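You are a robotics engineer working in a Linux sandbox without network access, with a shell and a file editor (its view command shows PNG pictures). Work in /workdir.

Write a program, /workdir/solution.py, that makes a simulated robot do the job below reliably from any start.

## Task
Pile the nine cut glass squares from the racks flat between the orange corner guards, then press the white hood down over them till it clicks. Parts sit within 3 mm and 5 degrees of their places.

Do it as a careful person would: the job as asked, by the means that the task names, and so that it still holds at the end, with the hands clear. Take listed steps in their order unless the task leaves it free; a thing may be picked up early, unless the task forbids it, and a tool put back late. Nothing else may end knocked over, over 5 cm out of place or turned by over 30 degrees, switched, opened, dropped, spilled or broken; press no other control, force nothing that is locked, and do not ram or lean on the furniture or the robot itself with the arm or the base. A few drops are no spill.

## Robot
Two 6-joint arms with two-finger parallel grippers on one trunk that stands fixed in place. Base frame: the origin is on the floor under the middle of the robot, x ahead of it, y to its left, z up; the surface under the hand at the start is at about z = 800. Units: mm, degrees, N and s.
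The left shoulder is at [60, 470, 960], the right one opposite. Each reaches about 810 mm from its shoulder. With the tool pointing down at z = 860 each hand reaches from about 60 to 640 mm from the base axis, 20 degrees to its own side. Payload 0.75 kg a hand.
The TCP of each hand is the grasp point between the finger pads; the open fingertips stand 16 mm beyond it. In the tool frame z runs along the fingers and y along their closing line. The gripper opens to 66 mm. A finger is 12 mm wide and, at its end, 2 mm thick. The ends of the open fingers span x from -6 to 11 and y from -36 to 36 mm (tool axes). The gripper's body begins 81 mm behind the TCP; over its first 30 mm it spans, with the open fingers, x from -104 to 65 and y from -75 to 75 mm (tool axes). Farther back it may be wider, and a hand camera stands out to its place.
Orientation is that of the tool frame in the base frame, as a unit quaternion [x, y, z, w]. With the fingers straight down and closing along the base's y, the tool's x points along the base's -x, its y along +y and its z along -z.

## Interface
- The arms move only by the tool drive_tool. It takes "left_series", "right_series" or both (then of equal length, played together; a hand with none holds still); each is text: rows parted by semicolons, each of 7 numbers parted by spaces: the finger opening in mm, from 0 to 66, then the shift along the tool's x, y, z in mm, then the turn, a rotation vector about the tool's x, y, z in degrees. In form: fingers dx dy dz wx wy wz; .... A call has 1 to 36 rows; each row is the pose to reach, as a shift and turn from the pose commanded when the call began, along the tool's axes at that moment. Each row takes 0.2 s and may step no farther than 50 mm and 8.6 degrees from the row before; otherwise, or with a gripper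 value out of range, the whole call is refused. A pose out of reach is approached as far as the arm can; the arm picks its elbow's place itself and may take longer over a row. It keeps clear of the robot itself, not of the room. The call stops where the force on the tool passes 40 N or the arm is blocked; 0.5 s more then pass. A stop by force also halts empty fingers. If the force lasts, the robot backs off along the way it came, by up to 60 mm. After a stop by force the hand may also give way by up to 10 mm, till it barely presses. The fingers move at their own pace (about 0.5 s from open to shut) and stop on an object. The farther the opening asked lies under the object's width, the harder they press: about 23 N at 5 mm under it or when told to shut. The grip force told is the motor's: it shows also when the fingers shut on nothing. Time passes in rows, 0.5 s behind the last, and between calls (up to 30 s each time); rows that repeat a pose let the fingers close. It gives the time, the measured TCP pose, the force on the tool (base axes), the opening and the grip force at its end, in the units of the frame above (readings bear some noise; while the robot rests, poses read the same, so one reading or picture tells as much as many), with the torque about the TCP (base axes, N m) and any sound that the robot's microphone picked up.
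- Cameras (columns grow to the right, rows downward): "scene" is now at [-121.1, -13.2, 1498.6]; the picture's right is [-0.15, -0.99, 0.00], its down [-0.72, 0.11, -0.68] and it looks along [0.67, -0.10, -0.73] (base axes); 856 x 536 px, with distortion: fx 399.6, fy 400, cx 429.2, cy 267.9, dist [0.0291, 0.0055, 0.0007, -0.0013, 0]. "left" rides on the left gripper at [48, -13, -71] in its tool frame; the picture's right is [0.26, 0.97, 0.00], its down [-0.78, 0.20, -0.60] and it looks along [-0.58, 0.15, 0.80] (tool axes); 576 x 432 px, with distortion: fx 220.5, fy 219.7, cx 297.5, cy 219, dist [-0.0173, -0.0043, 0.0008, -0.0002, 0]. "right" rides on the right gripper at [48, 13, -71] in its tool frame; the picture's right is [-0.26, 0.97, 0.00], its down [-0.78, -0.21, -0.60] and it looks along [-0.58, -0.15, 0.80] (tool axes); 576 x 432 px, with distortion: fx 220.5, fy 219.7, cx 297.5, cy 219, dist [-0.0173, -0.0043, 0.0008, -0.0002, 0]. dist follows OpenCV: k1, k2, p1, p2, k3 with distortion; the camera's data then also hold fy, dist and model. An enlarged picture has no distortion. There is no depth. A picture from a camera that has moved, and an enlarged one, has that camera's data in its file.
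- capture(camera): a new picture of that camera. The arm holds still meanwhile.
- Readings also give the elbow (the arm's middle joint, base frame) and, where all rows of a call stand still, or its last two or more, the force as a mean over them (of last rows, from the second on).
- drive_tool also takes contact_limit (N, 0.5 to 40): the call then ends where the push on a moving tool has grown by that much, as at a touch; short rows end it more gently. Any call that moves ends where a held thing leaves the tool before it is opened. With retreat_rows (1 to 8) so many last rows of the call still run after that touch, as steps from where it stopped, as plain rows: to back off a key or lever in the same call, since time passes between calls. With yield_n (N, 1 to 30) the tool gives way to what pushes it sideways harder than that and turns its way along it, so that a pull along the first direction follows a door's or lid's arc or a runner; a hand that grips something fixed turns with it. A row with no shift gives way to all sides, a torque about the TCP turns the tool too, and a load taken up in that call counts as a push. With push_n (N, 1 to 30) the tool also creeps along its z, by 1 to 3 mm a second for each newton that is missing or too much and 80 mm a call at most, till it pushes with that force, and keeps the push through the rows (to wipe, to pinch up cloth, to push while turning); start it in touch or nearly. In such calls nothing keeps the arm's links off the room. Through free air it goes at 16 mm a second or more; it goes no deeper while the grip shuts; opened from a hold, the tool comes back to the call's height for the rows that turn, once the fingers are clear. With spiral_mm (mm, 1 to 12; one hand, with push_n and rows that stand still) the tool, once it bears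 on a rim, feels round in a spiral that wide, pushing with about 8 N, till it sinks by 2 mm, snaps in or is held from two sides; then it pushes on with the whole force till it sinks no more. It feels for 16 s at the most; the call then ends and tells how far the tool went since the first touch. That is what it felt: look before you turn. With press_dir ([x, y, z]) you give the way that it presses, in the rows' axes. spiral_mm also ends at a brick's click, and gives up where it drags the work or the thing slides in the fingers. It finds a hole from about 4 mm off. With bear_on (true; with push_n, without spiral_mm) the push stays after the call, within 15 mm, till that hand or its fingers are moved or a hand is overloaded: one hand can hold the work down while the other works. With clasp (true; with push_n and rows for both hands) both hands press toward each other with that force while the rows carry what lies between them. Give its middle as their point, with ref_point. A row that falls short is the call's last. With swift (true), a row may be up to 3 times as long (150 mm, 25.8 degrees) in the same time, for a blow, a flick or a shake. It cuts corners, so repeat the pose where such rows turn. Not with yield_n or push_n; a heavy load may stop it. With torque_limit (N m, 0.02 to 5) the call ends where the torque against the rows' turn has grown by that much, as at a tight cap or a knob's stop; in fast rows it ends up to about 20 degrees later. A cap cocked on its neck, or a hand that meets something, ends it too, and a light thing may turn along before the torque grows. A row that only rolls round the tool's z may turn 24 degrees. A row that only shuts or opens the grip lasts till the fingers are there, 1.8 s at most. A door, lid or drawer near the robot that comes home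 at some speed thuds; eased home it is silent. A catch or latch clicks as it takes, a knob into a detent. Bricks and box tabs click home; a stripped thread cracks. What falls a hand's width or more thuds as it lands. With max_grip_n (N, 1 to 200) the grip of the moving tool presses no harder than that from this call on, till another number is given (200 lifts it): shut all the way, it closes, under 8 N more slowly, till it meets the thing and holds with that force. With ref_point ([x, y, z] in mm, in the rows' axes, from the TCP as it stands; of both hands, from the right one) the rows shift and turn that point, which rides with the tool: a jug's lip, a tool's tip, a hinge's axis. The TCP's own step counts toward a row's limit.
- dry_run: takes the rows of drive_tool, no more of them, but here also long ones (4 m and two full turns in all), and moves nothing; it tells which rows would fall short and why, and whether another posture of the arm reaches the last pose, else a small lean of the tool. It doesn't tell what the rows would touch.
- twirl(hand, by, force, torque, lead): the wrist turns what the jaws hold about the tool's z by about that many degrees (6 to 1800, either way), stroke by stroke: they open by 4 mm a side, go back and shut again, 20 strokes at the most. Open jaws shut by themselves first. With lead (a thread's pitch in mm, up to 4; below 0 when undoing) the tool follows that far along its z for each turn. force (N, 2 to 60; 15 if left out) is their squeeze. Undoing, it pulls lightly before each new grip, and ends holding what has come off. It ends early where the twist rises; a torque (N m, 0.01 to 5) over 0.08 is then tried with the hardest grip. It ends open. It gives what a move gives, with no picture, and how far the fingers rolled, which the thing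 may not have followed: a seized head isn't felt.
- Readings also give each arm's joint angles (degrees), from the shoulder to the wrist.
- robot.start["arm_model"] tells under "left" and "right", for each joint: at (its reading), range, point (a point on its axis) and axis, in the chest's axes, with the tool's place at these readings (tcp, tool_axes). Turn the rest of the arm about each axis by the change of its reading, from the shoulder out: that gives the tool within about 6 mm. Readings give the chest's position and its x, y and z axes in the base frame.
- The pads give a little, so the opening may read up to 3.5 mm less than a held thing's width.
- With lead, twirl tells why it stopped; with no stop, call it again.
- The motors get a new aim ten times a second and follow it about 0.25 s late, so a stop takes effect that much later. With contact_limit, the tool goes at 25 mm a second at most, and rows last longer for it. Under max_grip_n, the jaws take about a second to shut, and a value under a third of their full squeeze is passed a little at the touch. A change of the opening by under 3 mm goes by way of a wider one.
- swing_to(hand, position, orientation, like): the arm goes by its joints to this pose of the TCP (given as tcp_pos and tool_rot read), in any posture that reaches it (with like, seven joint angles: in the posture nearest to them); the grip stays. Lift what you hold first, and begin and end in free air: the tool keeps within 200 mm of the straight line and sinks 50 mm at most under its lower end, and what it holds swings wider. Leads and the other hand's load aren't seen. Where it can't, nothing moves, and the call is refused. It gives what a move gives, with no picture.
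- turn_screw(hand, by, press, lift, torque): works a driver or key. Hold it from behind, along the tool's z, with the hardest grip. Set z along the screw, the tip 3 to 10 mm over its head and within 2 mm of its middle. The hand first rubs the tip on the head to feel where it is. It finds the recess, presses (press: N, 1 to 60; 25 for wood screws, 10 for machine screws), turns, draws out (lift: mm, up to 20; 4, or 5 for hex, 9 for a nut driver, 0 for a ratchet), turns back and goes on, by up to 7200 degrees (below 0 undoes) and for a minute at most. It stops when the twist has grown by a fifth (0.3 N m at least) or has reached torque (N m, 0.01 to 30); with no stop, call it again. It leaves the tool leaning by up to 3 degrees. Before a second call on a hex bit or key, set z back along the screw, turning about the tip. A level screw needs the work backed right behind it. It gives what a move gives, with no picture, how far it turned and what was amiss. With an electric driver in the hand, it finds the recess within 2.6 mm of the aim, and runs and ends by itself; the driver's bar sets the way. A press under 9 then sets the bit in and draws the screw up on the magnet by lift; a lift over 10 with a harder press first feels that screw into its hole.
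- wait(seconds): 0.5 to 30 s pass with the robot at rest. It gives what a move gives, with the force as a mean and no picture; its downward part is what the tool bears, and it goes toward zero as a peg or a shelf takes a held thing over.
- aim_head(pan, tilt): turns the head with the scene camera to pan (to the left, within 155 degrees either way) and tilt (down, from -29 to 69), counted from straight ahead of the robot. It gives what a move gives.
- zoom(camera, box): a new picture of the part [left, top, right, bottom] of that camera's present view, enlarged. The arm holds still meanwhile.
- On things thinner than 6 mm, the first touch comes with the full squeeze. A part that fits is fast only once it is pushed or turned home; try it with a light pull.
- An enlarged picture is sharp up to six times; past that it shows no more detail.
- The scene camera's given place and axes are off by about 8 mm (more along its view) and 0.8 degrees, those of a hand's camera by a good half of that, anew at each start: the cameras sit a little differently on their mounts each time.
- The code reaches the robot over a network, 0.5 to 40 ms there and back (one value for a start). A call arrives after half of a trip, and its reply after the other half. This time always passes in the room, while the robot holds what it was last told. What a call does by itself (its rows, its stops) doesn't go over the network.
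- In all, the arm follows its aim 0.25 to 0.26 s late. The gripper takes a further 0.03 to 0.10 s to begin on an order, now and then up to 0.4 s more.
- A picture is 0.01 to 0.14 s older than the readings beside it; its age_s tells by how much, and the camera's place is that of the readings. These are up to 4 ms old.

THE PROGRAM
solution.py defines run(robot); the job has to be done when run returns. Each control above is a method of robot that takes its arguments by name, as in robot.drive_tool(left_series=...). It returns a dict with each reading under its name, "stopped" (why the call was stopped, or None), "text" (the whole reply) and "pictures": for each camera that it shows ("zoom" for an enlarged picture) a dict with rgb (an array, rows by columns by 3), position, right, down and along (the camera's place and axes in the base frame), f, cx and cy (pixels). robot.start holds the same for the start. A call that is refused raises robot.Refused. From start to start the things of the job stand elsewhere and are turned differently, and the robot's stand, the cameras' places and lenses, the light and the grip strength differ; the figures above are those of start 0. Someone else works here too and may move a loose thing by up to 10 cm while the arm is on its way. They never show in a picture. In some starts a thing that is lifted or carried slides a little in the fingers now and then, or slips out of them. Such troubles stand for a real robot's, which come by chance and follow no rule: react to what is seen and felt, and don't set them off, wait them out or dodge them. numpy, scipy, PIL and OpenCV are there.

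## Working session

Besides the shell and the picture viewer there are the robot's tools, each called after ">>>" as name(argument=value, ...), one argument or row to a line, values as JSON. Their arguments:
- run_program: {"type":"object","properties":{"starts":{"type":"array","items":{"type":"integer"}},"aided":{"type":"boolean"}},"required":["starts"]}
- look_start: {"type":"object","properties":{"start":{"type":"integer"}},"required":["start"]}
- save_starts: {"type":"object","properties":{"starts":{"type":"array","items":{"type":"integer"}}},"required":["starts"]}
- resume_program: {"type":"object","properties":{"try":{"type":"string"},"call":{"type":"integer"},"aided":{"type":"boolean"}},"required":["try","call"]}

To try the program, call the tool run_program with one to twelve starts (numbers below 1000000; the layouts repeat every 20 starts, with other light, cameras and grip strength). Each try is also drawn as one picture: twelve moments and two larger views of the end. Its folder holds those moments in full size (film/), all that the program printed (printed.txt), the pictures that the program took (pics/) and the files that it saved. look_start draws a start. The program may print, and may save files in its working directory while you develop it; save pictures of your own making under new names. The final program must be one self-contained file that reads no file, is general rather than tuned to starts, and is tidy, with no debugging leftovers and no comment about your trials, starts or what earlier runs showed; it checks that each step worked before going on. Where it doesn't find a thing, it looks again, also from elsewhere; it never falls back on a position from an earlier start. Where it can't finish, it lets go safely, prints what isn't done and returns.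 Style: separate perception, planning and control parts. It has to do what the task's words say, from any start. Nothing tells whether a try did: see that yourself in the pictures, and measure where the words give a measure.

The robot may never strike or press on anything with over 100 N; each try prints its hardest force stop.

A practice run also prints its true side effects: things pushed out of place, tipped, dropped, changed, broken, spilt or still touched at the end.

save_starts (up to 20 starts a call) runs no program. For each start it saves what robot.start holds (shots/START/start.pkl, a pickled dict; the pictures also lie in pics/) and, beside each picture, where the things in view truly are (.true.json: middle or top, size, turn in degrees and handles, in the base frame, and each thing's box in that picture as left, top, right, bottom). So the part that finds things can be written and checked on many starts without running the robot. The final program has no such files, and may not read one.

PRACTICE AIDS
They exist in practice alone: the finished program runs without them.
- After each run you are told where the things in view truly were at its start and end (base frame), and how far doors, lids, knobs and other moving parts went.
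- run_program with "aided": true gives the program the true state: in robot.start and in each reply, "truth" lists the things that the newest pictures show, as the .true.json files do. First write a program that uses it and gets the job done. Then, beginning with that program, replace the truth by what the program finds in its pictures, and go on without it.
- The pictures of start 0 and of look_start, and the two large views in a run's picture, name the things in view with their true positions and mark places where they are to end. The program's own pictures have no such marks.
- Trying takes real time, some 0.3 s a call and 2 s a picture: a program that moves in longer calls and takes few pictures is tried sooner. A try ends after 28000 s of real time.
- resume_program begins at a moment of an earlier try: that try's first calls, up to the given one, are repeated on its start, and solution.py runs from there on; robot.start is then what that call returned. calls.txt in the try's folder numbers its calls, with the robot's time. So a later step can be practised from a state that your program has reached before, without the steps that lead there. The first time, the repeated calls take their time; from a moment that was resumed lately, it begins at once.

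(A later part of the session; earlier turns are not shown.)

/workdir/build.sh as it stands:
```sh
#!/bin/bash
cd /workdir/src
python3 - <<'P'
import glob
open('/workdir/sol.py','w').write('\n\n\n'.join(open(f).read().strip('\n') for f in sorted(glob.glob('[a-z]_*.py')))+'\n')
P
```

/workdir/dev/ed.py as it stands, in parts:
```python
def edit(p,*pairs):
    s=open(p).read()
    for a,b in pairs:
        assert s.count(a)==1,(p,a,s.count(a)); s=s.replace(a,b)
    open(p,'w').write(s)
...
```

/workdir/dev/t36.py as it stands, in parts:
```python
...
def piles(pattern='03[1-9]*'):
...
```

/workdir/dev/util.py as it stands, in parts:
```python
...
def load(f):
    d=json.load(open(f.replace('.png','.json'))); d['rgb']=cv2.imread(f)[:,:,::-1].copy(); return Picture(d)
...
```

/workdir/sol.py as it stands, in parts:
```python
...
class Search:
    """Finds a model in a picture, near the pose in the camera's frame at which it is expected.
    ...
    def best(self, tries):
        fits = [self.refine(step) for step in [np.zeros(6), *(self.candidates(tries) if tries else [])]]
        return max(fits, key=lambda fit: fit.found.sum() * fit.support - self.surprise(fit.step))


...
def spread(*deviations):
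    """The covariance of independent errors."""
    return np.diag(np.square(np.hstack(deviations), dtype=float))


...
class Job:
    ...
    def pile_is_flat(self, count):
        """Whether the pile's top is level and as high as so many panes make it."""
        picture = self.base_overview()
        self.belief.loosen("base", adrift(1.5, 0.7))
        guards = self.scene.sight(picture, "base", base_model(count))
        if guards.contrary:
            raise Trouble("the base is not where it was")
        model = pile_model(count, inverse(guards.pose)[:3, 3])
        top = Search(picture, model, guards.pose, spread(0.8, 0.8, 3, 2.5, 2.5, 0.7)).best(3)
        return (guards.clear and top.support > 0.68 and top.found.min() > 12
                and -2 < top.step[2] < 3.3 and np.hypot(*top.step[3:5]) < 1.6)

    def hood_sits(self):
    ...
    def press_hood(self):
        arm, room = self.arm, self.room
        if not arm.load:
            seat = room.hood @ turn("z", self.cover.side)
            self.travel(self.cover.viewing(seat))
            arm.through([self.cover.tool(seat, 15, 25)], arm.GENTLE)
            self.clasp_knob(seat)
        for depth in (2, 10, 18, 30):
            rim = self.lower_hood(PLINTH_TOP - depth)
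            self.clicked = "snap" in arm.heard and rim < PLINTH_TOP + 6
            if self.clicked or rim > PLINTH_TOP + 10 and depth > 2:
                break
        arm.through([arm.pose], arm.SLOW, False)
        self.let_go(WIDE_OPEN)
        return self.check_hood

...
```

```bash
cd /workdir/dev && python3 - <<'E'
import pickle,numpy as np
np.set_printoptions(precision=2,suppress=True,linewidth=170)
O=pickle.load(open('/tmp/piles.pkl','rb'))
A=np.array([o[3] for o in O]).reshape(-1,4,4)
B=np.array([a[0] if a[0,2]>a[2,2] else a[2] for a in A]); ok=np.array(['032_start49' not in o[0] for o in O])
print(B[ok].min(0),B[ok].max(0)); print(B[~ok].min(0),B[~ok].max(0))
print(np.percentile(B[ok,0],[0,1,5,50,95,99,100]))
E
cat ed.py; cat ../src/c_planning.py
```

```text
[-1.13  0.04  0.76 19.  ] [ 1.99  1.61  1.   66.  ]
[-3.26  0.12  0.6   0.  ] [-1.93  1.62  0.62  1.  ]
[-1.13 -0.95 -0.45  0.87  1.6   1.9   1.99]
def edit(p,*pairs):
    s=open(p).read()
    for a,b in pairs:
        assert s.count(a)==1,(p,a,s.count(a)); s=s.replace(a,b)
    open(p,'w').write(s)
def between(p,a,b,new):
    s=open(p).read(); i=s.index(a); j=s.index(b,i); open(p,'w').write(s[:i]+new+s[j:])
A,B,C,D=('/workdir/src/'+n for n in('a_geometry.py','b_perception.py','c_planning.py','d_control.py'))
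# =============================================================================
# Planning
# =============================================================================

def gripper_points(opening):
    solids = [solid for side in (-1, 1) for solid in finger_bodies(side, opening)]
    return np.vstack([solid.along_edges(25) for solid in solids + [box(*spans) for spans in GRIPPER_BODY]])


def carrying(solid, held, opening):
    """Points on the gripper and on what it holds, in the tool's frame."""
    return np.vstack([gripper_points(opening), apply(held, solid.along_edges(25))])


class Room:
    """Where the things are believed to stand, and how far the job has got."""

    def __init__(self, belief):
        self.belief = belief
        self.racked = {rack: list(slots) for rack, slots in RACKS.items()}
        self.piled = 0
        self.hood_is = "aside"      # then "carried", then "on"
        self.failed = []            # plans that went wrong

    board = property(lambda self: self.belief.place("board"))
    base = property(lambda self: self.belief.place("base"))
    hood = property(lambda self: self.base @ shift(z=PLINTH_TOP) if self.hood_is == "on" else self.belief.place("hood"))

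    slots = property(lambda self: [slot for rack in self.racked.values() for slot in rack])

    def restock(self, filled):
        self.racked = {rack: [slot for slot in slots if slot in (*self.slots, filled)] for rack, slots in RACKS.items()}

    def dislike(self, plan):
        return 12 * self.failed.count(plan)

    def obstacles(self):
        """Boxes by name, each as a pose and its spans."""
        found = {"table": (np.eye(4), both(2000), both(2000), (0, BOARD_Z)),
                 "stock": (self.board, (172, 400), (150, 400), (0, 172)),
                 "leaflet": (self.board @ shift(178) @ turn("y", 22), (0, 200), (-320, 220), (0, 290)),
                 "plinth": (self.base, both(PLINTH_HALF), both(PLINTH_HALF), (0, pile_top(self.piled)))}
        for angle in (0, 90, 180, 270):
            found["guard", angle] = (self.base @ turn("z", angle), (GUARD_END, GUARD_OUTER),
                                     (GUARD_END, GUARD_OUTER), (0, GUARD_TOP))
        if self.hood_is != "carried":
            found["hood"] = (self.hood, both(HOOD_HALF), both(HOOD_HALF), (0, HOOD_TOP))
            found["knob"] = (self.hood, both(KNOB_RADIUS), both(KNOB_RADIUS), (0, KNOB_TOP))
        for rack, slots in RACKS.items():
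            (first, y), (last, _) = slots[0], slots[-1]
            found["rack", rack] = (self.board, (first - 25, last + 25), (y - 60, y + 60), (0, RACK_TOP))
        for slot in self.slots:
            found["pane", slot] = (self.board @ shift(*slot), both(PANE_THICK / 2), both(PANE_SIDE / 2), (0, PANE_TOP))
        return found

    def clearance(self, kinematics, joints, points, skip=()):
        """The least gap of the arm, and of these points on its tool, to the things not skipped."""
        forearm, tool = kinematics.links(joints)
        place = lambda poses, local: local @ np.swapaxes(poses[..., :3, :3], -1, -2) + poses[..., None, :3, 3]
        balls = [place(tool, np.outer((-135, -170), UP)), place(forearm, np.outer(-np.arange(0, 301, 50), UP))]
        centres = np.concatenate([place(tool, points), *balls], axis=-2)
        radii = np.r_[np.zeros(len(points)), np.full(centres.shape[-2] - len(points), 45.0)]
        least = np.inf
        for name, (placed, *spans) in self.obstacles().items():
            if name in skip or name[0] in skip:
                continue
            low, high = np.transpose(spans)
            beyond = np.abs(apply(inverse(placed), centres) - (low + high) / 2) - (high - low) / 2
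            gaps = np.linalg.norm(np.maximum(beyond, 0), axis=-1) + np.minimum(beyond.max(axis=-1), 0)
            least = np.minimum(least, (gaps - radii).min(axis=-1))
        return least


def plan_route(room, kinematics, start, goal, points, margin=25.0):
    """Postures from one to another through free air: directly, or by way of a third. None if there is no way."""
    needed = min(margin, room.clearance(kinematics, np.array([start, goal]), points).min() - 2)
    random = np.random.default_rng(0)
    share = np.linspace(0, 1, 25)[:, None]
    for spread in np.r_[0, np.linspace(3, 40, 200)]:
        bulge = spread * random.normal(size=6) * (0.5, 1, 1, 1, 1, 0.5)
        route = start + share * (goal - start) + 4 * share * (1 - share) * bulge
        if (kinematics.slack(route).min() >= min(3, kinematics.slack(route[[0, -1]]).min())
                and room.clearance(kinematics, route, points).min() >= needed):
            return route
    return None


def pane_leaning(tilt, height, gap=0.0):
    """A pane in the base's frame that leans back from the guards at +x, its lowest edge at this height."""
    ahead = GUARD_INNER - PANE_THICK * np.sin(np.radians(tilt)) - gap
    return shift(ahead, 0, height) @ turn("y", tilt) @ FLAT @ shift(0, PANE_THICK / 2, -PANE_SIDE)


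def grip_depth(held):
    """How far the fingertips reach down a pane that has this pose in the tool's frame."""
    return apply(inverse(held), [(x, 0, FINGER_TIP) for x in FINGER_WEDGE[0][1]])[:, 2].max()


class Pick(namedtuple("Pick", "slot flip lean drift")):
    """A pinch on a pane's upper edge. The tool leans in the pane's plane, and drifts to the robot as it lifts."""

    OPENING, DEPTH = 24.0, 20.0

    @property
    def held(self):
        """The pane in the tool's frame."""
        leaning = turn("y", -self.lean)
        return leaning @ shift(z=grip_depth(leaning) - self.DEPTH)

    def way(self, board):
        """The pane's poses from its slot to above the rack."""
        return np.array([board @ shift(-self.drift * share, 0, height) @ pane_in_slot(self.slot) @ turn("z", self.flip)
                         for share, height in ((0, 0), (0, 40), (0.5, 95), (1, 150))])

    def tool(self, board, back=0.0):
        return self.way(board)[0] @ inverse(self.held) @ shift(z=-back)

    def key_poses(self, board):
        return np.array([self.tool(board, 110), self.tool(board, 50), *self.way(board) @ inverse(self.held)])


class Lay(namedtuple("Lay", "side flip tilt")):
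    """A pane is stood against the two far guards, let go, and eased down on the lower finger.

    The poses are the tool's, for a base at this pose and a pane that lies at held in the tool's frame.
    """

    ABOVE, ENTRY = 140.0, GUARD_TOP + 8      # heights of the pane's lowest edge on the way in
    GAP = 7.0                                # it keeps off the far guards as it goes down, or it would wedge
    SLIDE = 5.0                              # its upper edge slides this far down the finger as the jaws open

    def release_depth(self, floor):
        """The grip's depth that leaves the pane's edge below the guards' tops when the fingertip is on the floor."""
        return min(self.SLIDE + (GUARD_TOP - 6 - floor) / np.sin(np.radians(self.tilt)), Pick.DEPTH)

    def around(self, base, held, pane):
        return base @ turn("z", self.side) @ pane @ turn("z", self.flip) @ inverse(held)

    def holding(self, base, held, height, gap):
        return self.around(base, held, pane_leaning(self.tilt, height, gap))

    def viewing(self, base, held, camera):
        """A pose from which the camera at this place on the tool sees all four guards beside the pane."""
        below = -1 if self.flip == 0 else 1
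        spot = (-10, 80 * below, 190) if below * camera[1] > 0 else (12, 108 * below, 190)
        tool = self.holding(base, held, 0, 0)
        tool = shift(*(apply(base, (0, 0, 70)) - apply(tool, spot))) @ tool
        lowest = apply(inverse(base) @ tool @ held, (0, 0, PANE_SIDE))[2]
        return shift(z=shortfall(lowest, self.ABOVE + 10)) @ tool

    def reaching(self, base, held, places):
        """With the jaws wide open: the lower fingertip at these places, each given ahead of the middle and up."""
        to_pane = turn("y", self.tilt) @ FLAT @ shift(0, WIDE_OPEN / 2, -grip_depth(held))
        return np.array([self.around(base, held, shift(x, 0, z) @ to_pane) for x, z in places])

    def lowering(self, base, held, floor):
        """Down along the arc of the pane's near edge, till the fingertip is on the floor.

        On a high pile the finger also pushes the pane up to the far guards, or it would land on the near ones.
        """
        tilt = np.radians(self.tilt)
        to_tip = max(grip_depth(held) - self.SLIDE, 4) * np.array([np.cos(tilt), -np.sin(tilt)])
        opened = tilt - np.arcsin((WIDE_OPEN - PANE_THICK) / 2 / PANE_SIDE)
        angles = np.linspace(opened, np.arcsin(-to_tip[1] / PANE_SIDE), 12)
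        gaps = np.linspace(2, np.interp(GUARD_TOP - floor, (13, 33), (-2, 2)), len(angles))
        edges = [apply(pane_leaning(angle, floor, gap), (0, -PANE_THICK / 2, 0))[::2]
                 for angle, gap in zip(np.degrees(angles), gaps)]
        return self.reaching(base, held, edges + to_tip)

    def leaving(self, base, held, floor):
        """Out from under the pane, and up. By a high pile the finger dips too, so that no pane can ride out on it."""
        out, low = (-82, GUARD_TOP - 23) if floor > GUARD_TOP - 20 else (-64, floor)
        return self.reaching(base, held, [(-GUARD_INNER - 1, floor), (-64, low), (out, low), (out, low + 90)])

    def reseating(self, base, held, floor):
        """Under the edge of a pane that lies on the near guards, forward with it, and down."""
        under, ahead = GUARD_TOP - 5, -52 + 5 / np.tan(np.radians(self.tilt))
        return self.reaching(base, held, [(-82, under + 60), (-82, under), (ahead, under), (ahead, floor)])

    def key_poses(self, base, held, floor, camera):
        way_in = (self.ABOVE, self.GAP), (self.ENTRY, self.GAP), (floor, 0)
        shut = [self.holding(base, held, height, gap) for height, gap in way_in]
        return np.array([self.viewing(base, held, camera), *shut, *self.lowering(base, held, floor)[[5, -1]],
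                         *self.leaving(base, held, floor)[2:]])


def shortfall(value, wanted):
    return max(wanted - value, 0.0)


def rate_picks(room, kinematics, slot):
    """The feasible pinches on a pane, each with its cost and its last posture."""
    fingers = gripper_points(Pick.OPENING)
    for flip, lean, drift in itertools.product((0, 180), (0, -15, 15, -30, 30, -45, 45), (0, 70)):
        pick = Pick(slot, flip, lean, drift)
        joints = kinematics.solve(pick.key_poses(room.board))
        slack = kinematics.slack(joints).min()
        if slack < 2 or np.abs(np.diff(joints, axis=0)).max() > 60:
            continue
        skip, laden = [("pane", slot)], carrying(pane_body(), pick.held, PANE_THICK)
        clearance = min(room.clearance(kinematics, joints[:3], fingers, skip).min(),
                        room.clearance(kinematics, joints[3:], laden, skip).min())
        if clearance > 6:
            cost = 2 * shortfall(slack, 16) + abs(lean) / 3 + drift / 35 + shortfall(clearance, 10)
            yield cost + room.dislike(pick), pick, joints[-1]


def rate_lays(room, kinematics, held, camera):
    """The feasible ways to lay a pane that is held so, each with its cost and its first posture."""
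    shut, wide = carrying(pane_body(), held, PANE_THICK), gripper_points(WIDE_OPEN)
    for side, flip, tilt in itertools.product((0, 90, 180, 270), (0, 180), (26, 32, 38, 45, 52, 60, 66, 72)):
        lay = Lay(side, flip, tilt)
        joints = kinematics.solve(lay.key_poses(room.base, held, pile_top(room.piled), camera))
        slack = kinematics.slack(joints).min()
        if slack < 2 or np.abs(np.diff(joints, axis=0)).max() > 60:
            continue
        clearance = min(room.clearance(kinematics, joints[:4], shut, ("plinth", "guard")).min(),
                        room.clearance(kinematics, joints[3:], wide, ("plinth",)).min())
        if clearance > 6:
            cost = 2 * shortfall(slack, 16) + abs(tilt - 60) / 3 + 1.5 * shortfall(clearance, 18)
            yield cost + room.dislike(lay), lay, joints[0]


def plan_lay(room, kinematics, camera, held, joints):
    """The best way to lay a pane that is held so, from this posture; None if there is none."""
    plans = [(cost + np.abs(above - joints).max() / 40, lay)
             for cost, lay, above in rate_lays(room, kinematics, held, camera)]
    return min(plans)[1] if plans else None


def plan_pane(room, kinematics, camera, slot):
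    """The best pick and lay of one pane by one arm, with their cost; None if there is none."""
    lays, plans = {}, []
    for cost, pick, lifted in rate_picks(room, kinematics, slot):
        if pick.lean not in lays:
            lays[pick.lean] = list(rate_lays(room, kinematics, pick.held, camera))
        plans += [(cost + more + np.abs(above - lifted).max() / 40, pick, lay) for more, lay, above in lays[pick.lean]]
    return min(plans, default=None)


def plan_return(room, kinematics, held, joints):
    """The best way into a free slot for a pane that is held so, from this posture; None if there is none."""
    points, plans = carrying(pane_body(), held, PANE_THICK), []
    for slot, flip, drift in itertools.product(set(ALL_SLOTS) - set(room.slots), (0, 180), (0, 70)):
        pick = Pick(slot, flip, 0, drift)
        way = kinematics.solve(pick.way(room.board) @ inverse(held))
        slack = kinematics.slack(way).min()
        if slack < 2 or np.abs(np.diff(way, axis=0)).max() > 60:
            continue
        if room.clearance(kinematics, way, points, ["rack"]).min() > 6:
            plans.append((2 * shortfall(slack, 16) + drift / 35 + np.abs(way[-1] - joints).max() / 40, pick))
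    return min(plans)[1] if plans else None


class Cover(namedtuple("Cover", "yaw tilt side")):
    """A grip on the hood's knob, and the turn with which the hood goes on the base."""

    ABOVE, ENTRY = GUARD_TOP + 30, GUARD_TOP + 8      # heights of the rim on the way in

    @staticmethod
    def ways_aside(base):
        """Shifts to try in turn, till the hood is not held up on the guards."""
        return [(0, 0, 0), *itertools.product(both(2.5), both(2.5), [0])] @ base[:3, :3].T

    @property
    def held(self):
        """The hood in the tool's frame; the fingertips keep just above its top."""
        tips = FINGER_TIP * np.cos(np.radians(self.tilt)) + 8 * abs(np.sin(np.radians(self.tilt)))
        return shift(FINGER_MIDDLE) @ turn("y", 180 - self.tilt) @ turn("z", -self.yaw) @ shift(z=-HOOD_TOP - 3 - tips)

    def tool(self, hood, up=0.0, back=0.0):
        return hood @ shift(z=up) @ inverse(self.held) @ shift(z=-back)

    def holding(self, base, held, height):
        return base @ turn("z", self.side) @ shift(z=height) @ inverse(held)

    def viewing(self, placed):
        """A pose from which the camera sees all of the hood or the base, clear of the fingers."""
        return self.tool(placed, 20, 70)

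    def taking(self, hood):
        return np.array([self.viewing(hood), self.tool(hood, 15, 25), self.tool(hood), self.tool(hood, self.ABOVE)])

    def setting(self, base):
        hood = base @ turn("z", self.side)
        return np.array([self.viewing(hood @ shift(z=20)), self.tool(hood, self.ABOVE), self.tool(hood, PLINTH_TOP),
                         self.tool(hood, PLINTH_TOP - 30)])


def plan_hood(room, kinematics):
    """The best way for one arm to put the hood on, with its cost; None if there is none."""
    tilts = (0, -15, 15, -30, 30, -40, 40, -50, 50, -60, 60)
    covers = [Cover(*choice) for choice in itertools.product(range(0, 360, 15), tilts, (0, 90, 180, 270))]
    hood, base = room.hood, room.base
    joints = kinematics.solve([np.vstack([cover.taking(hood), cover.setting(base)]) for cover in covers])
    slack = kinematics.slack(joints).min(axis=1)
    turns = np.abs(np.diff(joints, axis=1)).max(axis=(1, 2))
    plans, gripper = [], gripper_points(WIDE_OPEN)
    for k in np.flatnonzero((slack > 2) & (turns < 120)):
        cost = 2 * shortfall(slack[k], 16) + abs(covers[k].tilt) / 2 + turns[k] / 40 + room.dislike(covers[k])
        if not plans or cost < min(plans)[0]:
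            clearance = min(room.clearance(kinematics, joints[k, :-1], gripper, ("hood", "knob")).min(),
                            room.clearance(kinematics, joints[k, 2], gripper[gripper[:, 2] < -60]))
            if clearance > 6:
                plans.append((cost + shortfall(clearance, 18), covers[k]))
    return min(plans, default=None)
```

```bash
cd /workdir/dev && python3 - <<'E'
from ed import *
edit(D,('''        top = Search(picture, model, guards.pose, spread(0.8, 0.8, 3, 2.5, 2.5, 0.7)).best(3)
        return (guards.clear and top.support > 0.68 and top.found.min() > 12
                and -2 < top.step[2] < 3.3 and np.hypot(*top.step[3:5]) < 1.6)
''','''        fits = [Search(picture, model, guards.pose, spread(0.8, 0.8, 3, lean, lean, 0.7)).best(3) for lean in (0.4, 2.5)]
        top = max(fits, key=lambda fit: fit.support)
        return (guards.clear and top.support > 0.68 and top.found.min() > 12
                and -2.2 < top.step[2] < 3 and np.hypot(*top.step[3:5]) < 2.3)
'''),
('''        """Whether the pile's top is level and as high as so many panes make it."""
''','''        """Whether the pile's top is level and as high as so many panes make it.

        A pane that rests on a guard leans by over 3 degrees; a level top and a leaning one are both tried.
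        """
'''),
('for depth in (2, 10, 18, 30):','for depth in (2, 10, 18, 28, 40):'))
E
cd .. && ./build.sh && awk 'length>120{print FILENAME": "FNR}' sol.py; cat solution.py; sed -n 1,200p src/c_planning.py | grep -n "PLINTH_TOP - 30"
```

```text
sol.py: 1399
import sys; sys.path.insert(0,'/workdir/dev')
from wrap import *
def run(robot): go(robot)
```

```bash
cd /workdir/dev && python3 - <<'E'
from ed import *
edit(D,('''        fits = [Search(picture, model, guards.pose, spread(0.8, 0.8, 3, lean, lean, 0.7)).best(3) for lean in (0.4, 2.5)]
        top = max(fits, key=lambda fit: fit.support)
''','''        doubts = [spread(0.8, 0.8, 3, lean, lean, 0.7) for lean in (0.4, 2.5)]
        top = max((Search(picture, model, guards.pose, doubt).best(3) for doubt in doubts), key=lambda fit: fit.support)
'''))
E
cd .. && ./build.sh && awk 'length>120{print FILENAME": "FNR}' sol.py; python3 -c "import sol"
```

```text
(no output)
```

>>> run_program(
  starts=[300,303,307,310,312,313,315,316,317,319,321,325],
)

```text
start 300: the program ran to its end; ended at 643 s after 321 calls; force stops 0; side effects: none; picture: runs/038_start300/film.png
truly, at the start (base frame, mm): square packing base middle [436.0, -11.0, 858.0], turned 171.0 degrees; cut glass square middle [294.0, 144.0, 871.0], turned -90.0 degrees; cut glass square middle [330.0, 143.0, 871.0], turned -90.0 degrees; cut glass square middle [366.0, 143.0, 871.0], turned -90.0 degrees; cut glass square middle [402.0, 143.0, 871.0], turned -90.0 degrees; cut glass square middle [438.0, 143.0, 871.0], turned -90.0 degrees; cut glass square middle [474.0, 142.0, 871.0], turned -90.0 degrees; cut glass square middle [265.0, -256.0, 871.0], turned -90.0 degrees; cut glass square middle [301.0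, -256.0, 871.0], turned -90.0 degrees; cut glass square middle [337.0, -257.0, 871.0], turned -90.0 degrees; white packing hood middle [461.0, -233.0, 855.0], turned 150.0 degrees; packing board middle [382.0, -57.0, 818.0], turned -90.0 degrees; second square of the single glass strip middle [361.0, -449.0, 802.0], turned -91.0 degrees; first square of the single glass strip middle [252.0, -447.0, 802.0], turned -91.0 degrees; top square of the stack middle [625.0, 215.0, 973.0], turned -89.0 degrees; stacked glass square middle [624.0, 217.0, 963.0], turned -90.0 degrees
truly, at the end (base frame, mm): square packing base middle [436.0, -11.0, 858.0], turned 171.0 degrees; cut glass square middle [437.0, -12.0, 856.0], turned -99.0 degrees; cut glass square middle [436.0, -11.0, 861.0], turned -100.0 degrees; cut glass square middle [436.0, -11.0, 866.0], turned -99.0 degrees; cut glass square middle [436.0, -10.0, 871.0], turned -99.0 degrees; cut glass square middle [436.0, -10.0, 876.0], turned -100.0 degrees; cut glass square middle [437.0, -12.0, 881.0], turned -99.0 degrees; white packing hood middle [436.0, -11.0, 888.0], turned 171.0 degrees; second square of the single glass strip middle [361.0, -449.0, 802.0], turned -91.0 degrees; first square of the single glass strip middle [252.0, -447.0, 802.0], turned -91.0 degrees; single glass square middle [258.0, -617.0, 802.0], turned -83.0 degrees; third square of the single glass strip middle [470.0, -451.0, 802.0], turned -91.0 degrees; fourth square of the single glass strip middle [579.0, -452.0, 802.0], turned -91.0 degrees
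321 Done: the panes lie flat between the guards and the hood has clicked home.

start 303: the program ran to its end; ended at 653 s after 318 calls; force stops 0; side effects: none; picture: runs/038_start303/film.png
truly, at the start (base frame, mm): square packing base middle [361.0, 146.0, 858.0], turned -117.0 degrees; cut glass square middle [299.0, 331.0, 871.0], turned -91.0 degrees; cut glass square middle [335.0, 330.0, 871.0], turned -91.0 degrees; cut glass square middle [371.0, 329.0, 871.0], turned -91.0 degrees; cut glass square middle [407.0, 328.0, 871.0], turned -91.0 degrees; cut glass square middle [443.0, 327.0, 871.0], turned -91.0 degrees; cut glass square middle [479.0, 326.0, 871.0], turned -91.0 degrees; cut glass square middle [263.0, -68.0, 871.0], turned -91.0 degrees; cut glass square middle [299.0, -69.0, 871.0], turned -91.0 degrees; cut glass square middle [335.0, -70.0, 871.0], turned -91.0 degrees; white packing hood middle [454.0, -68.0, 855.0], turned -91.0 degrees; packing board middle [384.0, 128.0, 818.0], turned -91.0 degrees; first square of the single glass strip middle [252.0, -297.0, 802.0], turned -91.0 degrees; second square of the single glass strip middle [361.0, -299.0, 802.0], turned -91.0 degrees; top square of the stack middle [625.0, 366.0, 973.0], turned -89.0 degrees; stacked glass square middle [627.0, 365.0, 968.0], turned -90.0 degrees
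truly, at the end (base frame, mm): square packing base middle [361.0, 146.0, 858.0], turned -117.0 degrees; white packing hood middle [361.0, 146.0, 888.0], turned -27.0 degrees; single glass square middle [258.0, -467.0, 802.0], turned -83.0 degrees; top square of the stack middle [625.0, 366.0, 973.0], turned -89.0 degrees; stacked glass square middle [624.0, 367.0, 963.0], turned -90.0 degrees; stacked glass square middle [627.0, 365.0, 968.0], turned -90.0 degrees; stacked glass square middle [624.0, 366.0, 958.0], turned -90.0 degrees; stacked glass square middle [624.0, 364.0, 953.0], turned -89.0 degrees; stacked glass square middle [624.0, 365.0, 948.0], turned -89.0 degrees; stacked glass square middle [624.0, 366.0, 943.0], turned -89.0 degrees; stacked glass square middle [622.0, 365.0, 938.0], turned -89.0 degrees; stacked glass square middle [623.0, 366.0, 933.0], turned -89.0 degrees; first square of the single glass strip middle [252.0, -297.0, 802.0], turned -91.0 degrees; tenth square from the top of the stack middle [623.0, 366.0, 928.0], turned -89.0 degrees; second square of the single glass strip middle [361.0, -299.0, 802.0], turned -91.0 degrees; stacked glass square middle [622.0, 365.0, 923.0], turned -89.0 degrees
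318 Done: the panes lie flat between the guards and the hood has clicked home.

start 307: the program ran to its end; ended at 635 s after 317 calls; force stops 0; side effects: none; picture: runs/038_start307/film.png
truly, at the start (base frame, mm): square packing base middle [413.0, 11.0, 858.0], turned -137.0 degrees; cut glass square middle [305.0, 183.0, 871.0], turned -92.0 degrees; cut glass square middle [341.0, 182.0, 871.0], turned -92.0 degrees; cut glass square middle [377.0, 180.0, 871.0], turned -92.0 degrees; cut glass square middle [413.0, 179.0, 871.0], turned -92.0 degrees; cut glass square middle [449.0, 178.0, 871.0], turned -92.0 degrees; cut glass square middle [485.0, 177.0, 871.0], turned -92.0 degrees; cut glass square middle [267.0, -216.0, 871.0], turned -92.0 degrees; cut glass square middle [303.0, -217.0, 871.0], turned -92.0 degrees; cut glass square middle [339.0, -219.0, 871.0], turned -92.0 degrees; white packing hood middle [465.0, -227.0, 855.0], turned 138.0 degrees; packing board middle [389.0, -20.0, 818.0], turned -92.0 degrees; top square of the stack middle [625.0, 266.0, 973.0], turned -89.0 degrees; stacked glass square middle [624.0, 267.0, 963.0], turned -90.0 degrees; stacked glass square middle [627.0, 265.0, 968.0], turned -90.0 degrees; stacked glass square middle [624.0, 266.0, 958.0], turned -90.0 degrees
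truly, at the end (base frame, mm): square packing base middle [414.0, 11.0, 858.0], turned -137.0 degrees; cut glass square middle [414.0, 11.0, 871.0], turned -137.0 degrees; cut glass square middle [413.0, 12.0, 876.0], turned -137.0 degrees; cut glass square middle [415.0, 11.0, 881.0], turned -137.0 degrees; cut glass square middle [414.0, 11.0, 886.0], turned -137.0 degrees; cut glass square middle [415.0, 11.0, 891.0], turned -137.0 degrees; cut glass square middle [415.0, 10.0, 896.0], turned -137.0 degrees; cut glass square middle [414.0, 12.0, 856.0], turned -47.0 degrees; cut glass square middle [414.0, 11.0, 861.0], turned -47.0 degrees; cut glass square middle [414.0, 13.0, 866.0], turned -47.0 degrees; white packing hood middle [414.0, 11.0, 888.0], turned 133.0 degrees; single glass square middle [258.0, -567.0, 802.0], turned -83.0 degrees; first square of the single glass strip middle [252.0, -397.0, 802.0], turned -91.0 degrees; second square of the single glass strip middle [361.0, -399.0, 802.0], turned -91.0 degrees; third square of the single glass strip middle [470.0, -401.0, 802.0], turned -91.0 degrees; top square of the stack middle [625.0, 266.0, 973.0], turned -89.0 degrees
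317 Done: the panes lie flat between the guards and the hood has clicked home.

start 310: the program ran to its end; ended at 635 s after 306 calls; force stops 0; side effects: none; picture: runs/038_start310/film.png
truly, at the start (base frame, mm): square packing base middle [386.0, -31.0, 858.0], turned 78.0 degrees; cut glass square middle [353.0, 154.0, 871.0], turned -92.0 degrees; cut glass square middle [389.0, 153.0, 871.0], turned -92.0 degrees; cut glass square middle [425.0, 151.0, 871.0], turned -92.0 degrees; cut glass square middle [461.0, 150.0, 871.0], turned -92.0 degrees; cut glass square middle [497.0, 148.0, 871.0], turned -92.0 degrees; cut glass square middle [533.0, 147.0, 871.0], turned -92.0 degrees; cut glass square middle [311.0, -245.0, 871.0], turned -92.0 degrees; cut glass square middle [347.0, -246.0, 871.0], turned -92.0 degrees; cut glass square middle [383.0, -247.0, 871.0], turned -92.0 degrees; white packing hood middle [520.0, -255.0, 855.0], turned 129.0 degrees; packing board middle [435.0, -49.0, 818.0], turned -92.0 degrees; top square of the stack middle [675.0, 215.0, 973.0], turned -89.0 degrees; stacked glass square middle [674.0, 217.0, 963.0], turned -90.0 degrees; stacked glass square middle [677.0, 215.0, 968.0], turned -90.0 degrees; stacked glass square middle [674.0, 216.0, 958.0], turned -90.0 degrees
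truly, at the end (base frame, mm): square packing base middle [386.0, -32.0, 858.0], turned 78.0 degrees; cut glass square middle [387.0, -33.0, 856.0], turned -102.0 degrees; cut glass square middle [387.0, -33.0, 861.0], turned -102.0 degrees; cut glass square middle [387.0, -33.0, 866.0], turned -102.0 degrees; cut glass square middle [387.0, -32.0, 871.0], turned -102.0 degrees; cut glass square middle [387.0, -33.0, 876.0], turned -102.0 degrees; cut glass square middle [388.0, -31.0, 896.0], turned -102.0 degrees; cut glass square middle [387.0, -31.0, 881.0], turned -12.0 degrees; cut glass square middle [386.0, -31.0, 886.0], turned -12.0 degrees; cut glass square middle [387.0, -32.0, 891.0], turned -12.0 degrees; white packing hood middle [386.0, -32.0, 888.0], turned 168.0 degrees; first square of the single glass strip middle [302.0, -447.0, 802.0], turned -91.0 degrees; single glass square middle [308.0, -617.0, 802.0], turned -83.0 degrees; second square of the single glass strip middle [411.0, -449.0, 802.0], turned -91.0 degrees; third square of the single glass strip middle [520.0, -451.0, 802.0], turned -91.0 degrees
306 Done: the panes lie flat between the guards and the hood has clicked home.

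start 312: the program ran to its end; ended at 670 s after 332 calls; force stops 0; side effects: none; picture: runs/038_start312/film.png
truly, at the start (base frame, mm): square packing base middle [520.0, 118.0, 858.0], turned 157.0 degrees; cut glass square middle [383.0, 319.0, 871.0], turned -89.0 degrees; cut glass square middle [419.0, 320.0, 871.0], turned -89.0 degrees; cut glass square middle [455.0, 320.0, 871.0], turned -89.0 degrees; cut glass square middle [491.0, 320.0, 871.0], turned -89.0 degrees; cut glass square middle [527.0, 321.0, 871.0], turned -89.0 degrees; cut glass square middle [563.0, 321.0, 871.0], turned -89.0 degrees; cut glass square middle [361.0, -81.0, 871.0], turned -89.0 degrees; cut glass square middle [397.0, -81.0, 871.0], turned -89.0 degrees; cut glass square middle [433.0, -80.0, 871.0], turned -89.0 degrees; white packing hood middle [552.0, -74.0, 855.0], turned -89.0 degrees; single glass square middle [358.0, -467.0, 802.0], turned -83.0 degrees; first square of the left glass strip middle [606.0, -638.0, 802.0], turned -90.0 degrees; first square of the middle glass strip middle [606.0, -748.0, 802.0], turned -90.0 degrees; first square of the right glass strip middle [607.0, -858.0, 802.0], turned -90.0 degrees; second square of the left glass strip middle [715.0, -638.0, 802.0], turned -90.0 degrees
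truly, at the end (base frame, mm): square packing base middle [521.0, 117.0, 858.0], turned 157.0 degrees; cut glass square middle [521.0, 116.0, 856.0], turned -113.0 degrees; cut glass square middle [522.0, 117.0, 861.0], turned -113.0 degrees; cut glass square middle [520.0, 117.0, 866.0], turned -112.0 degrees; cut glass square middle [520.0, 118.0, 871.0], turned -112.0 degrees; cut glass square middle [522.0, 117.0, 876.0], turned -113.0 degrees; cut glass square middle [521.0, 118.0, 881.0], turned -112.0 degrees; cut glass square middle [521.0, 116.0, 886.0], turned -23.0 degrees; cut glass square middle [522.0, 116.0, 891.0], turned -112.0 degrees; cut glass square middle [520.0, 118.0, 896.0], turned -23.0 degrees; white packing hood middle [521.0, 117.0, 888.0], turned -113.0 degrees; single glass square middle [358.0, -467.0, 802.0], turned -83.0 degrees; first square of the single glass strip middle [352.0, -297.0, 802.0], turned -91.0 degrees; second square of the single glass strip middle [461.0, -299.0, 802.0], turned -91.0 degrees
332 Done: the panes lie flat between the guards and the hood has clicked home.

start 313: the program ran to its end; ended at 600 s after 300 calls; force stops 0; side effects: none; picture: runs/038_start313/film.png
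truly, at the start (base frame, mm): square packing base middle [327.0, 69.0, 858.0], turned -87.0 degrees; cut glass square middle [285.0, 241.0, 871.0], turned -89.0 degrees; cut glass square middle [321.0, 242.0, 871.0], turned -89.0 degrees; cut glass square middle [357.0, 242.0, 871.0], turned -89.0 degrees; cut glass square middle [393.0, 243.0, 871.0], turned -89.0 degrees; cut glass square middle [429.0, 244.0, 871.0], turned -89.0 degrees; cut glass square middle [465.0, 245.0, 871.0], turned -89.0 degrees; cut glass square middle [268.0, -160.0, 871.0], turned -89.0 degrees; cut glass square middle [304.0, -159.0, 871.0], turned -89.0 degrees; cut glass square middle [340.0, -158.0, 871.0], turned -89.0 degrees; white packing hood middle [453.0, -106.0, 855.0], turned 61.0 degrees; packing board middle [380.0, 43.0, 818.0], turned -89.0 degrees; second square of the single glass strip middle [361.0, -349.0, 802.0], turned -91.0 degrees; top square of the stack middle [625.0, 315.0, 973.0], turned -89.0 degrees; leaflet middle [694.0, -38.0, 933.0], turned -98.0 degrees; stacked glass square middle [627.0, 315.0, 968.0], turned -90.0 degrees
truly, at the end (base frame, mm): square packing base middle [328.0, 69.0, 858.0], turned -87.0 degrees; cut glass square middle [327.0, 68.0, 856.0], turned -87.0 degrees; cut glass square middle [327.0, 69.0, 861.0], turned -87.0 degrees; cut glass square middle [327.0, 68.0, 866.0], turned -87.0 degrees; cut glass square middle [327.0, 68.0, 871.0], turned -87.0 degrees; cut glass square middle [327.0, 68.0, 876.0], turned -87.0 degrees; cut glass square middle [329.0, 70.0, 881.0], turned -87.0 degrees; white packing hood middle [328.0, 69.0, 888.0], turned 93.0 degrees; single glass square middle [258.0, -517.0, 802.0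], turned -83.0 degrees; first square of the single glass strip middle [252.0, -347.0, 802.0], turned -91.0 degrees; second square of the single glass strip middle [361.0, -349.0, 802.0], turned -91.0 degrees; third square of the single glass strip middle [470.0, -351.0, 802.0], turned -91.0 degrees; top square of the stack middle [625.0, 315.0, 973.0], turned -89.0 degrees; stacked glass square middle [624.0, 317.0, 963.0], turned -90.0 degrees; stacked glass square middle [627.0, 315.0, 968.0], turned -90.0 degrees; stacked glass square middle [624.0, 316.0, 958.0], turned -90.0 degrees
300 Done: the panes lie flat between the guards and the hood has clicked home.

start 315: the program did not end by itself; ended at 42 s after 15 calls; force stops 0; side effects: none; picture: runs/038_start315/film.png
truly, at the start (base frame, mm): square packing base middle [327.0, 96.0, 858.0], turned -18.0 degrees; cut glass square middle [281.0, 292.0, 871.0], turned -89.0 degrees; cut glass square middle [317.0, 293.0, 871.0], turned -89.0 degrees; cut glass square middle [352.0, 293.0, 871.0], turned -89.0 degrees; cut glass square middle [388.0, 294.0, 871.0], turned -89.0 degrees; cut glass square middle [424.0, 295.0, 871.0], turned -89.0 degrees; cut glass square middle [460.0, 296.0, 871.0], turned -89.0 degrees; cut glass square middle [263.0, -109.0, 871.0], turned -89.0 degrees; cut glass square middle [299.0, -108.0, 871.0], turned -89.0 degrees; cut glass square middle [335.0, -107.0, 871.0], turned -89.0 degrees; white packing hood middle [442.0, -125.0, 855.0], turned -12.0 degrees; packing board middle [375.0, 94.0, 818.0], turned -89.0 degrees; top square of the stack middle [625.0, 366.0, 973.0], turned -89.0 degrees; stacked glass square middle [627.0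, 365.0, 968.0], turned -90.0 degrees; stacked glass square middle [624.0, 367.0, 963.0], turned -90.0 degrees; stacked glass square middle [624.0, 366.0, 958.0], turned -90.0 degrees
truly, at the end (base frame, mm): square packing base middle [327.0, 96.0, 858.0], turned -18.0 degrees; cut glass square middle [281.0, 292.0, 871.0], turned -89.0 degrees; cut glass square middle [317.0, 293.0, 871.0], turned -89.0 degrees; cut glass square middle [352.0, 293.0, 871.0], turned -89.0 degrees; cut glass square middle [388.0, 294.0, 871.0], turned -89.0 degrees; cut glass square middle [424.0, 295.0, 871.0], turned -89.0 degrees; cut glass square middle [460.0, 296.0, 871.0], turned -89.0 degrees; cut glass square middle [263.0, -109.0, 871.0], turned -89.0 degrees; cut glass square middle [299.0, -108.0, 871.0], turned -89.0 degrees; cut glass square middle [335.0, -107.0, 871.0], turned -89.0 degrees; white packing hood middle [442.0, -125.0, 855.0], turned -12.0 degrees; single glass square middle [258.0, -467.0, 802.0], turned -83.0 degrees; top square of the stack middle [625.0, 366.0, 973.0], turned -89.0 degrees; stacked glass square middle [624.0, 367.0, 963.0], turned -90.0 degrees; stacked glass square middle [627.0, 365.0, 968.0], turned -90.0 degrees; stacked glass square middle [624.0, 366.0, 958.0], turned -90.0 degrees

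start 316: the program ran to its end; ended at 627 s after 312 calls; force stops 0; side effects: none; picture: runs/038_start316/film.png
truly, at the start (base frame, mm): square packing base middle [463.0, 34.0, 858.0], turned -1.0 degrees; cut glass square middle [285.0, 180.0, 871.0], turned -90.0 degrees; cut glass square middle [321.0, 180.0, 871.0], turned -90.0 degrees; cut glass square middle [357.0, 180.0, 871.0], turned -90.0 degrees; cut glass square middle [393.0, 180.0, 871.0], turned -90.0 degrees; cut glass square middle [429.0, 180.0, 871.0], turned -90.0 degrees; cut glass square middle [465.0, 180.0, 871.0], turned -90.0 degrees; cut glass square middle [259.0, -220.0, 871.0], turned -90.0 degrees; cut glass square middle [295.0, -220.0, 871.0], turned -90.0 degrees; cut glass square middle [331.0, -220.0, 871.0], turned -90.0 degrees; white packing hood middle [452.0, -260.0, 855.0], turned -78.0 degrees; packing board middle [375.0, -20.0, 818.0], turned -90.0 degrees; second square of the single glass strip middle [361.0, -399.0, 802.0], turned -91.0 degrees; leaflet middle [654.0, -117.0, 933.0], turned -90.0 degrees; first square of the single glass strip middle [252.0, -397.0, 802.0], turned -91.0 degrees; third square of the single glass strip middle [470.0, -401.0, 802.0], turned -91.0 degrees
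truly, at the end (base frame, mm): square packing base middle [463.0, 34.0, 858.0], turned -1.0 degrees; cut glass square middle [465.0, 34.0, 856.0], turned -91.0 degrees; cut glass square middle [462.0, 34.0, 861.0], turned -91.0 degrees; cut glass square middle [463.0, 34.0, 866.0], turned -92.0 degrees; cut glass square middle [463.0, 34.0, 871.0], turned -92.0 degrees; cut glass square middle [463.0, 35.0, 876.0], turned -91.0 degrees; cut glass square middle [464.0, 34.0, 881.0], turned -92.0 degrees; white packing hood middle [463.0, 34.0, 888.0], turned -91.0 degrees; single glass square middle [258.0, -567.0, 802.0], turned -83.0 degrees; first square of the single glass strip middle [252.0, -397.0, 802.0], turned -91.0 degrees; second square of the single glass strip middle [361.0, -399.0, 802.0], turned -91.0 degrees; third square of the single glass strip middle [470.0, -401.0, 802.0], turned -91.0 degrees
312 Done: the panes lie flat between the guards and the hood has clicked home.

start 317: the program ran to its end; ended at 642 s after 316 calls; force stops 0; side effects: none; picture: runs/038_start317/film.png
truly, at the start (base frame, mm): square packing base middle [402.0, -7.0, 858.0], turned -133.0 degrees; cut glass square middle [275.0, 187.0, 871.0], turned -89.0 degrees; cut glass square middle [311.0, 188.0, 871.0], turned -89.0 degrees; cut glass square middle [347.0, 189.0, 871.0], turned -89.0 degrees; cut glass square middle [383.0, 189.0, 871.0], turned -89.0 degrees; cut glass square middle [419.0, 190.0, 871.0], turned -89.0 degrees; cut glass square middle [455.0, 191.0, 871.0], turned -89.0 degrees; cut glass square middle [257.0, -213.0, 871.0], turned -89.0 degrees; cut glass square middle [293.0, -212.0, 871.0], turned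 -89.0 degrees; cut glass square middle [329.0, -212.0, 871.0], turned -89.0 degrees; white packing hood middle [452.0, -234.0, 855.0], turned 42.0 degrees; packing board middle [369.0, -11.0, 818.0], turned -89.0 degrees; top square of the stack middle [625.0, 266.0, 973.0], turned -89.0 degrees; stacked glass square middle [624.0, 267.0, 963.0], turned -90.0 degrees; stacked glass square middle [627.0, 265.0, 968.0], turned -90.0 degrees; stacked glass square middle [624.0, 264.0, 953.0], turned -89.0 degrees
truly, at the end (base frame, mm): square packing base middle [403.0, -7.0, 858.0], turned -133.0 degrees; cut glass square middle [403.0, -9.0, 856.0], turned -133.0 degrees; cut glass square middle [404.0, -8.0, 861.0], turned 47.0 degrees; cut glass square middle [403.0, -9.0, 866.0], turned -133.0 degrees; cut glass square middle [403.0, -9.0, 871.0], turned -133.0 degrees; cut glass square middle [404.0, -8.0, 876.0], turned -133.0 degrees; cut glass square middle [403.0, -9.0, 881.0], turned -133.0 degrees; cut glass square middle [404.0, -7.0, 896.0], turned -43.0 degrees; white packing hood middle [403.0, -7.0, 888.0], turned 47.0 degrees; single glass square middle [258.0, -567.0, 802.0], turned -83.0 degrees; first square of the single glass strip middle [252.0, -397.0, 802.0], turned -91.0 degrees; second square of the single glass strip middle [361.0, -399.0, 802.0], turned -91.0 degrees; third square of the single glass strip middle [470.0, -401.0, 802.0], turned -91.0 degrees; top square of the stack middle [625.0, 266.0, 973.0], turned -89.0 degrees; stacked glass square middle [624.0, 267.0, 963.0], turned -90.0 degrees; stacked glass square middle [627.0, 265.0, 968.0], turned -90.0 degrees
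316 Done: the panes lie flat between the guards and the hood has clicked home.

start 319: the program ran to its end; ended at 635 s after 315 calls; force stops 0; side effects: none; picture: runs/038_start319/film.png
truly, at the start (base frame, mm): square packing base middle [466.0, -36.0, 858.0], turned 16.0 degrees; cut glass square middle [330.0, 162.0, 871.0], turned -90.0 degrees; cut glass square middle [366.0, 162.0, 871.0], turned -90.0 degrees; cut glass square middle [402.0, 162.0, 871.0], turned -90.0 degrees; cut glass square middle [438.0, 162.0, 871.0], turned -90.0 degrees; cut glass square middle [474.0, 163.0, 871.0], turned -90.0 degrees; cut glass square middle [510.0, 163.0, 871.0], turned -90.0 degrees; cut glass square middle [307.0, -239.0, 871.0], turned -90.0 degrees; cut glass square middle [343.0, -238.0, 871.0], turned -90.0 degrees; cut glass square middle [379.0, -238.0, 871.0], turned -90.0 degrees; white packing hood middle [515.0, -251.0, 854.0], turned 88.0 degrees; packing board middle [421.0, -38.0, 818.0], turned -90.0 degrees; top square of the stack middle [675.0, 216.0, 973.0], turned -89.0 degrees; stacked glass square middle [674.0, 217.0, 963.0], turned -90.0 degrees; stacked glass square middle [677.0, 215.0, 968.0], turned -90.0 degrees; stacked glass square middle [674.0, 216.0, 958.0], turned -90.0 degrees
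truly, at the end (base frame, mm): square packing base middle [467.0, -36.0, 858.0], turned 16.0 degrees; cut glass square middle [466.0, -35.0, 871.0], turned -74.0 degrees; cut glass square middle [466.0, -35.0, 876.0], turned -74.0 degrees; cut glass square middle [467.0, -35.0, 881.0], turned -75.0 degrees; cut glass square middle [467.0, -34.0, 886.0], turned 16.0 degrees; cut glass square middle [466.0, -35.0, 891.0], turned -165.0 degrees; cut glass square middle [467.0, -35.0, 896.0], turned -75.0 degrees; cut glass square middle [468.0, -35.0, 856.0], turned -74.0 degrees; cut glass square middle [466.0, -37.0, 861.0], turned -74.0 degrees; cut glass square middle [467.0, -35.0, 866.0], turned -74.0 degrees; white packing hood middle [467.0, -36.0, 888.0], turned 106.0 degrees; first square of the single glass strip middle [302.0, -447.0, 802.0], turned -91.0 degrees; single glass square middle [308.0, -617.0, 802.0], turned -83.0 degrees; second square of the single glass strip middle [411.0, -449.0, 802.0], turned -91.0 degrees; third square of the single glass strip middle [520.0, -451.0, 802.0], turned -91.0 degrees
315 Done: the panes lie flat between the guards and the hood has clicked home.

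start 321: the program ran to its end; ended at 750 s after 353 calls; force stops 0; side effects: none; picture: runs/038_start321/film.png
truly, at the start (base frame, mm): square packing base middle [456.0, 107.0, 858.0], turned 159.0 degrees; cut glass square middle [391.0, 279.0, 871.0], turned -90.0 degrees; cut glass square middle [427.0, 279.0, 871.0], turned -90.0 degrees; cut glass square middle [463.0, 279.0, 871.0], turned -90.0 degrees; cut glass square middle [499.0, 279.0, 871.0], turned -90.0 degrees; cut glass square middle [535.0, 279.0, 871.0], turned -90.0 degrees; cut glass square middle [571.0, 279.0, 871.0], turned -90.0 degrees; cut glass square middle [366.0, -122.0, 871.0], turned -90.0 degrees; cut glass square middle [402.0, -121.0, 871.0], turned -90.0 degrees; cut glass square middle [438.0, -121.0, 871.0], turned -90.0 degrees; white packing hood middle [557.0, -116.0, 855.0], turned -90.0 degrees; packing board middle [481.0, 79.0, 818.0], turned -90.0 degrees; first square of the single glass strip middle [352.0, -347.0, 802.0], turned -91.0 degrees; second square of the single glass strip middle [461.0, -349.0, 802.0], turned -91.0 degrees; third square of the single glass strip middle [570.0, -351.0, 802.0], turned -91.0 degrees; leaflet middle [758.0, 28.0, 933.0], turned -88.0 degrees
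truly, at the end (base frame, mm): square packing base middle [457.0, 107.0, 858.0], turned 159.0 degrees; cut glass square middle [458.0, 107.0, 856.0], turned -111.0 degrees; cut glass square middle [458.0, 107.0, 861.0], turned -111.0 degrees; cut glass square middle [458.0, 106.0, 866.0], turned -111.0 degrees; cut glass square middle [458.0, 107.0, 871.0], turned -111.0 degrees; cut glass square middle [457.0, 106.0, 876.0], turned -21.0 degrees; cut glass square middle [458.0, 107.0, 881.0], turned -111.0 degrees; cut glass square middle [457.0, 106.0, 886.0], turned -21.0 degrees; cut glass square middle [457.0, 108.0, 891.0], turned 159.0 degrees; cut glass square middle [458.0, 107.0, 896.0], turned -22.0 degrees; white packing hood middle [457.0, 107.0, 888.0], turned -21.0 degrees; single glass square middle [358.0, -517.0, 802.0], turned -83.0 degrees; first square of the single glass strip middle [352.0, -347.0, 802.0], turned -91.0 degrees; second square of the single glass strip middle [461.0, -349.0, 802.0], turned -91.0 degrees
302 Setback: there is no free way for the right arm.
309 Setback: there is no free way for the right arm.
353 Done: the panes lie flat between the guards and the hood has clicked home.

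start 325: the program ran to its end; ended at 649 s after 319 calls; force stops 0; side effects: none; picture: runs/038_start325/film.png
truly, at the start (base frame, mm): square packing base middle [502.0, 118.0, 858.0], turned -60.0 degrees; cut glass square middle [393.0, 302.0, 871.0], turned -89.0 degrees; cut glass square middle [429.0, 302.0, 871.0], turned -89.0 degrees; cut glass square middle [465.0, 303.0, 871.0], turned -89.0 degrees; cut glass square middle [501.0, 303.0, 871.0], turned -89.0 degrees; cut glass square middle [537.0, 304.0, 871.0], turned -89.0 degrees; cut glass square middle [573.0, 304.0, 871.0], turned -89.0 degrees; cut glass square middle [372.0, -99.0, 871.0], turned -89.0 degrees; cut glass square middle [408.0, -98.0, 871.0], turned -89.0 degrees; cut glass square middle [444.0, -98.0, 871.0], turned -89.0 degrees; white packing hood middle [563.0, -91.0, 855.0], turned -89.0 degrees; single glass square middle [358.0, -467.0, 802.0], turned -83.0 degrees; first square of the left glass strip middle [606.0, -638.0, 802.0], turned -90.0 degrees; first square of the middle glass strip middle [606.0, -748.0, 802.0], turned -90.0 degrees; packing board middle [486.0, 103.0, 818.0], turned -89.0 degrees; top square of the stack middle [725.0, 365.0, 973.0], turned -89.0 degrees
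truly, at the end (base frame, mm): square packing base middle [504.0, 118.0, 858.0], turned -61.0 degrees; cut glass square middle [503.0, 117.0, 856.0], turned -61.0 degrees; cut glass square middle [504.0, 117.0, 861.0], turned -61.0 degrees; cut glass square middle [504.0, 119.0, 866.0], turned -61.0 degrees; cut glass square middle [504.0, 117.0, 871.0], turned -151.0 degrees; cut glass square middle [503.0, 117.0, 876.0], turned -61.0 degrees; cut glass square middle [504.0, 118.0, 881.0], turned -61.0 degrees; cut glass square middle [503.0, 117.0, 891.0], turned -61.0 degrees; cut glass square middle [503.0, 118.0, 896.0], turned 119.0 degrees; white packing hood middle [504.0, 118.0, 888.0], turned -61.0 degrees; single glass square middle [358.0, -467.0, 802.0], turned -83.0 degrees; first square of the single glass strip middle [352.0, -297.0, 802.0], turned -91.0 degrees; second square of the single glass strip middle [461.0, -299.0, 802.0], turned -91.0 degrees
319 Done: the panes lie flat between the guards and the hood has clicked home.
```

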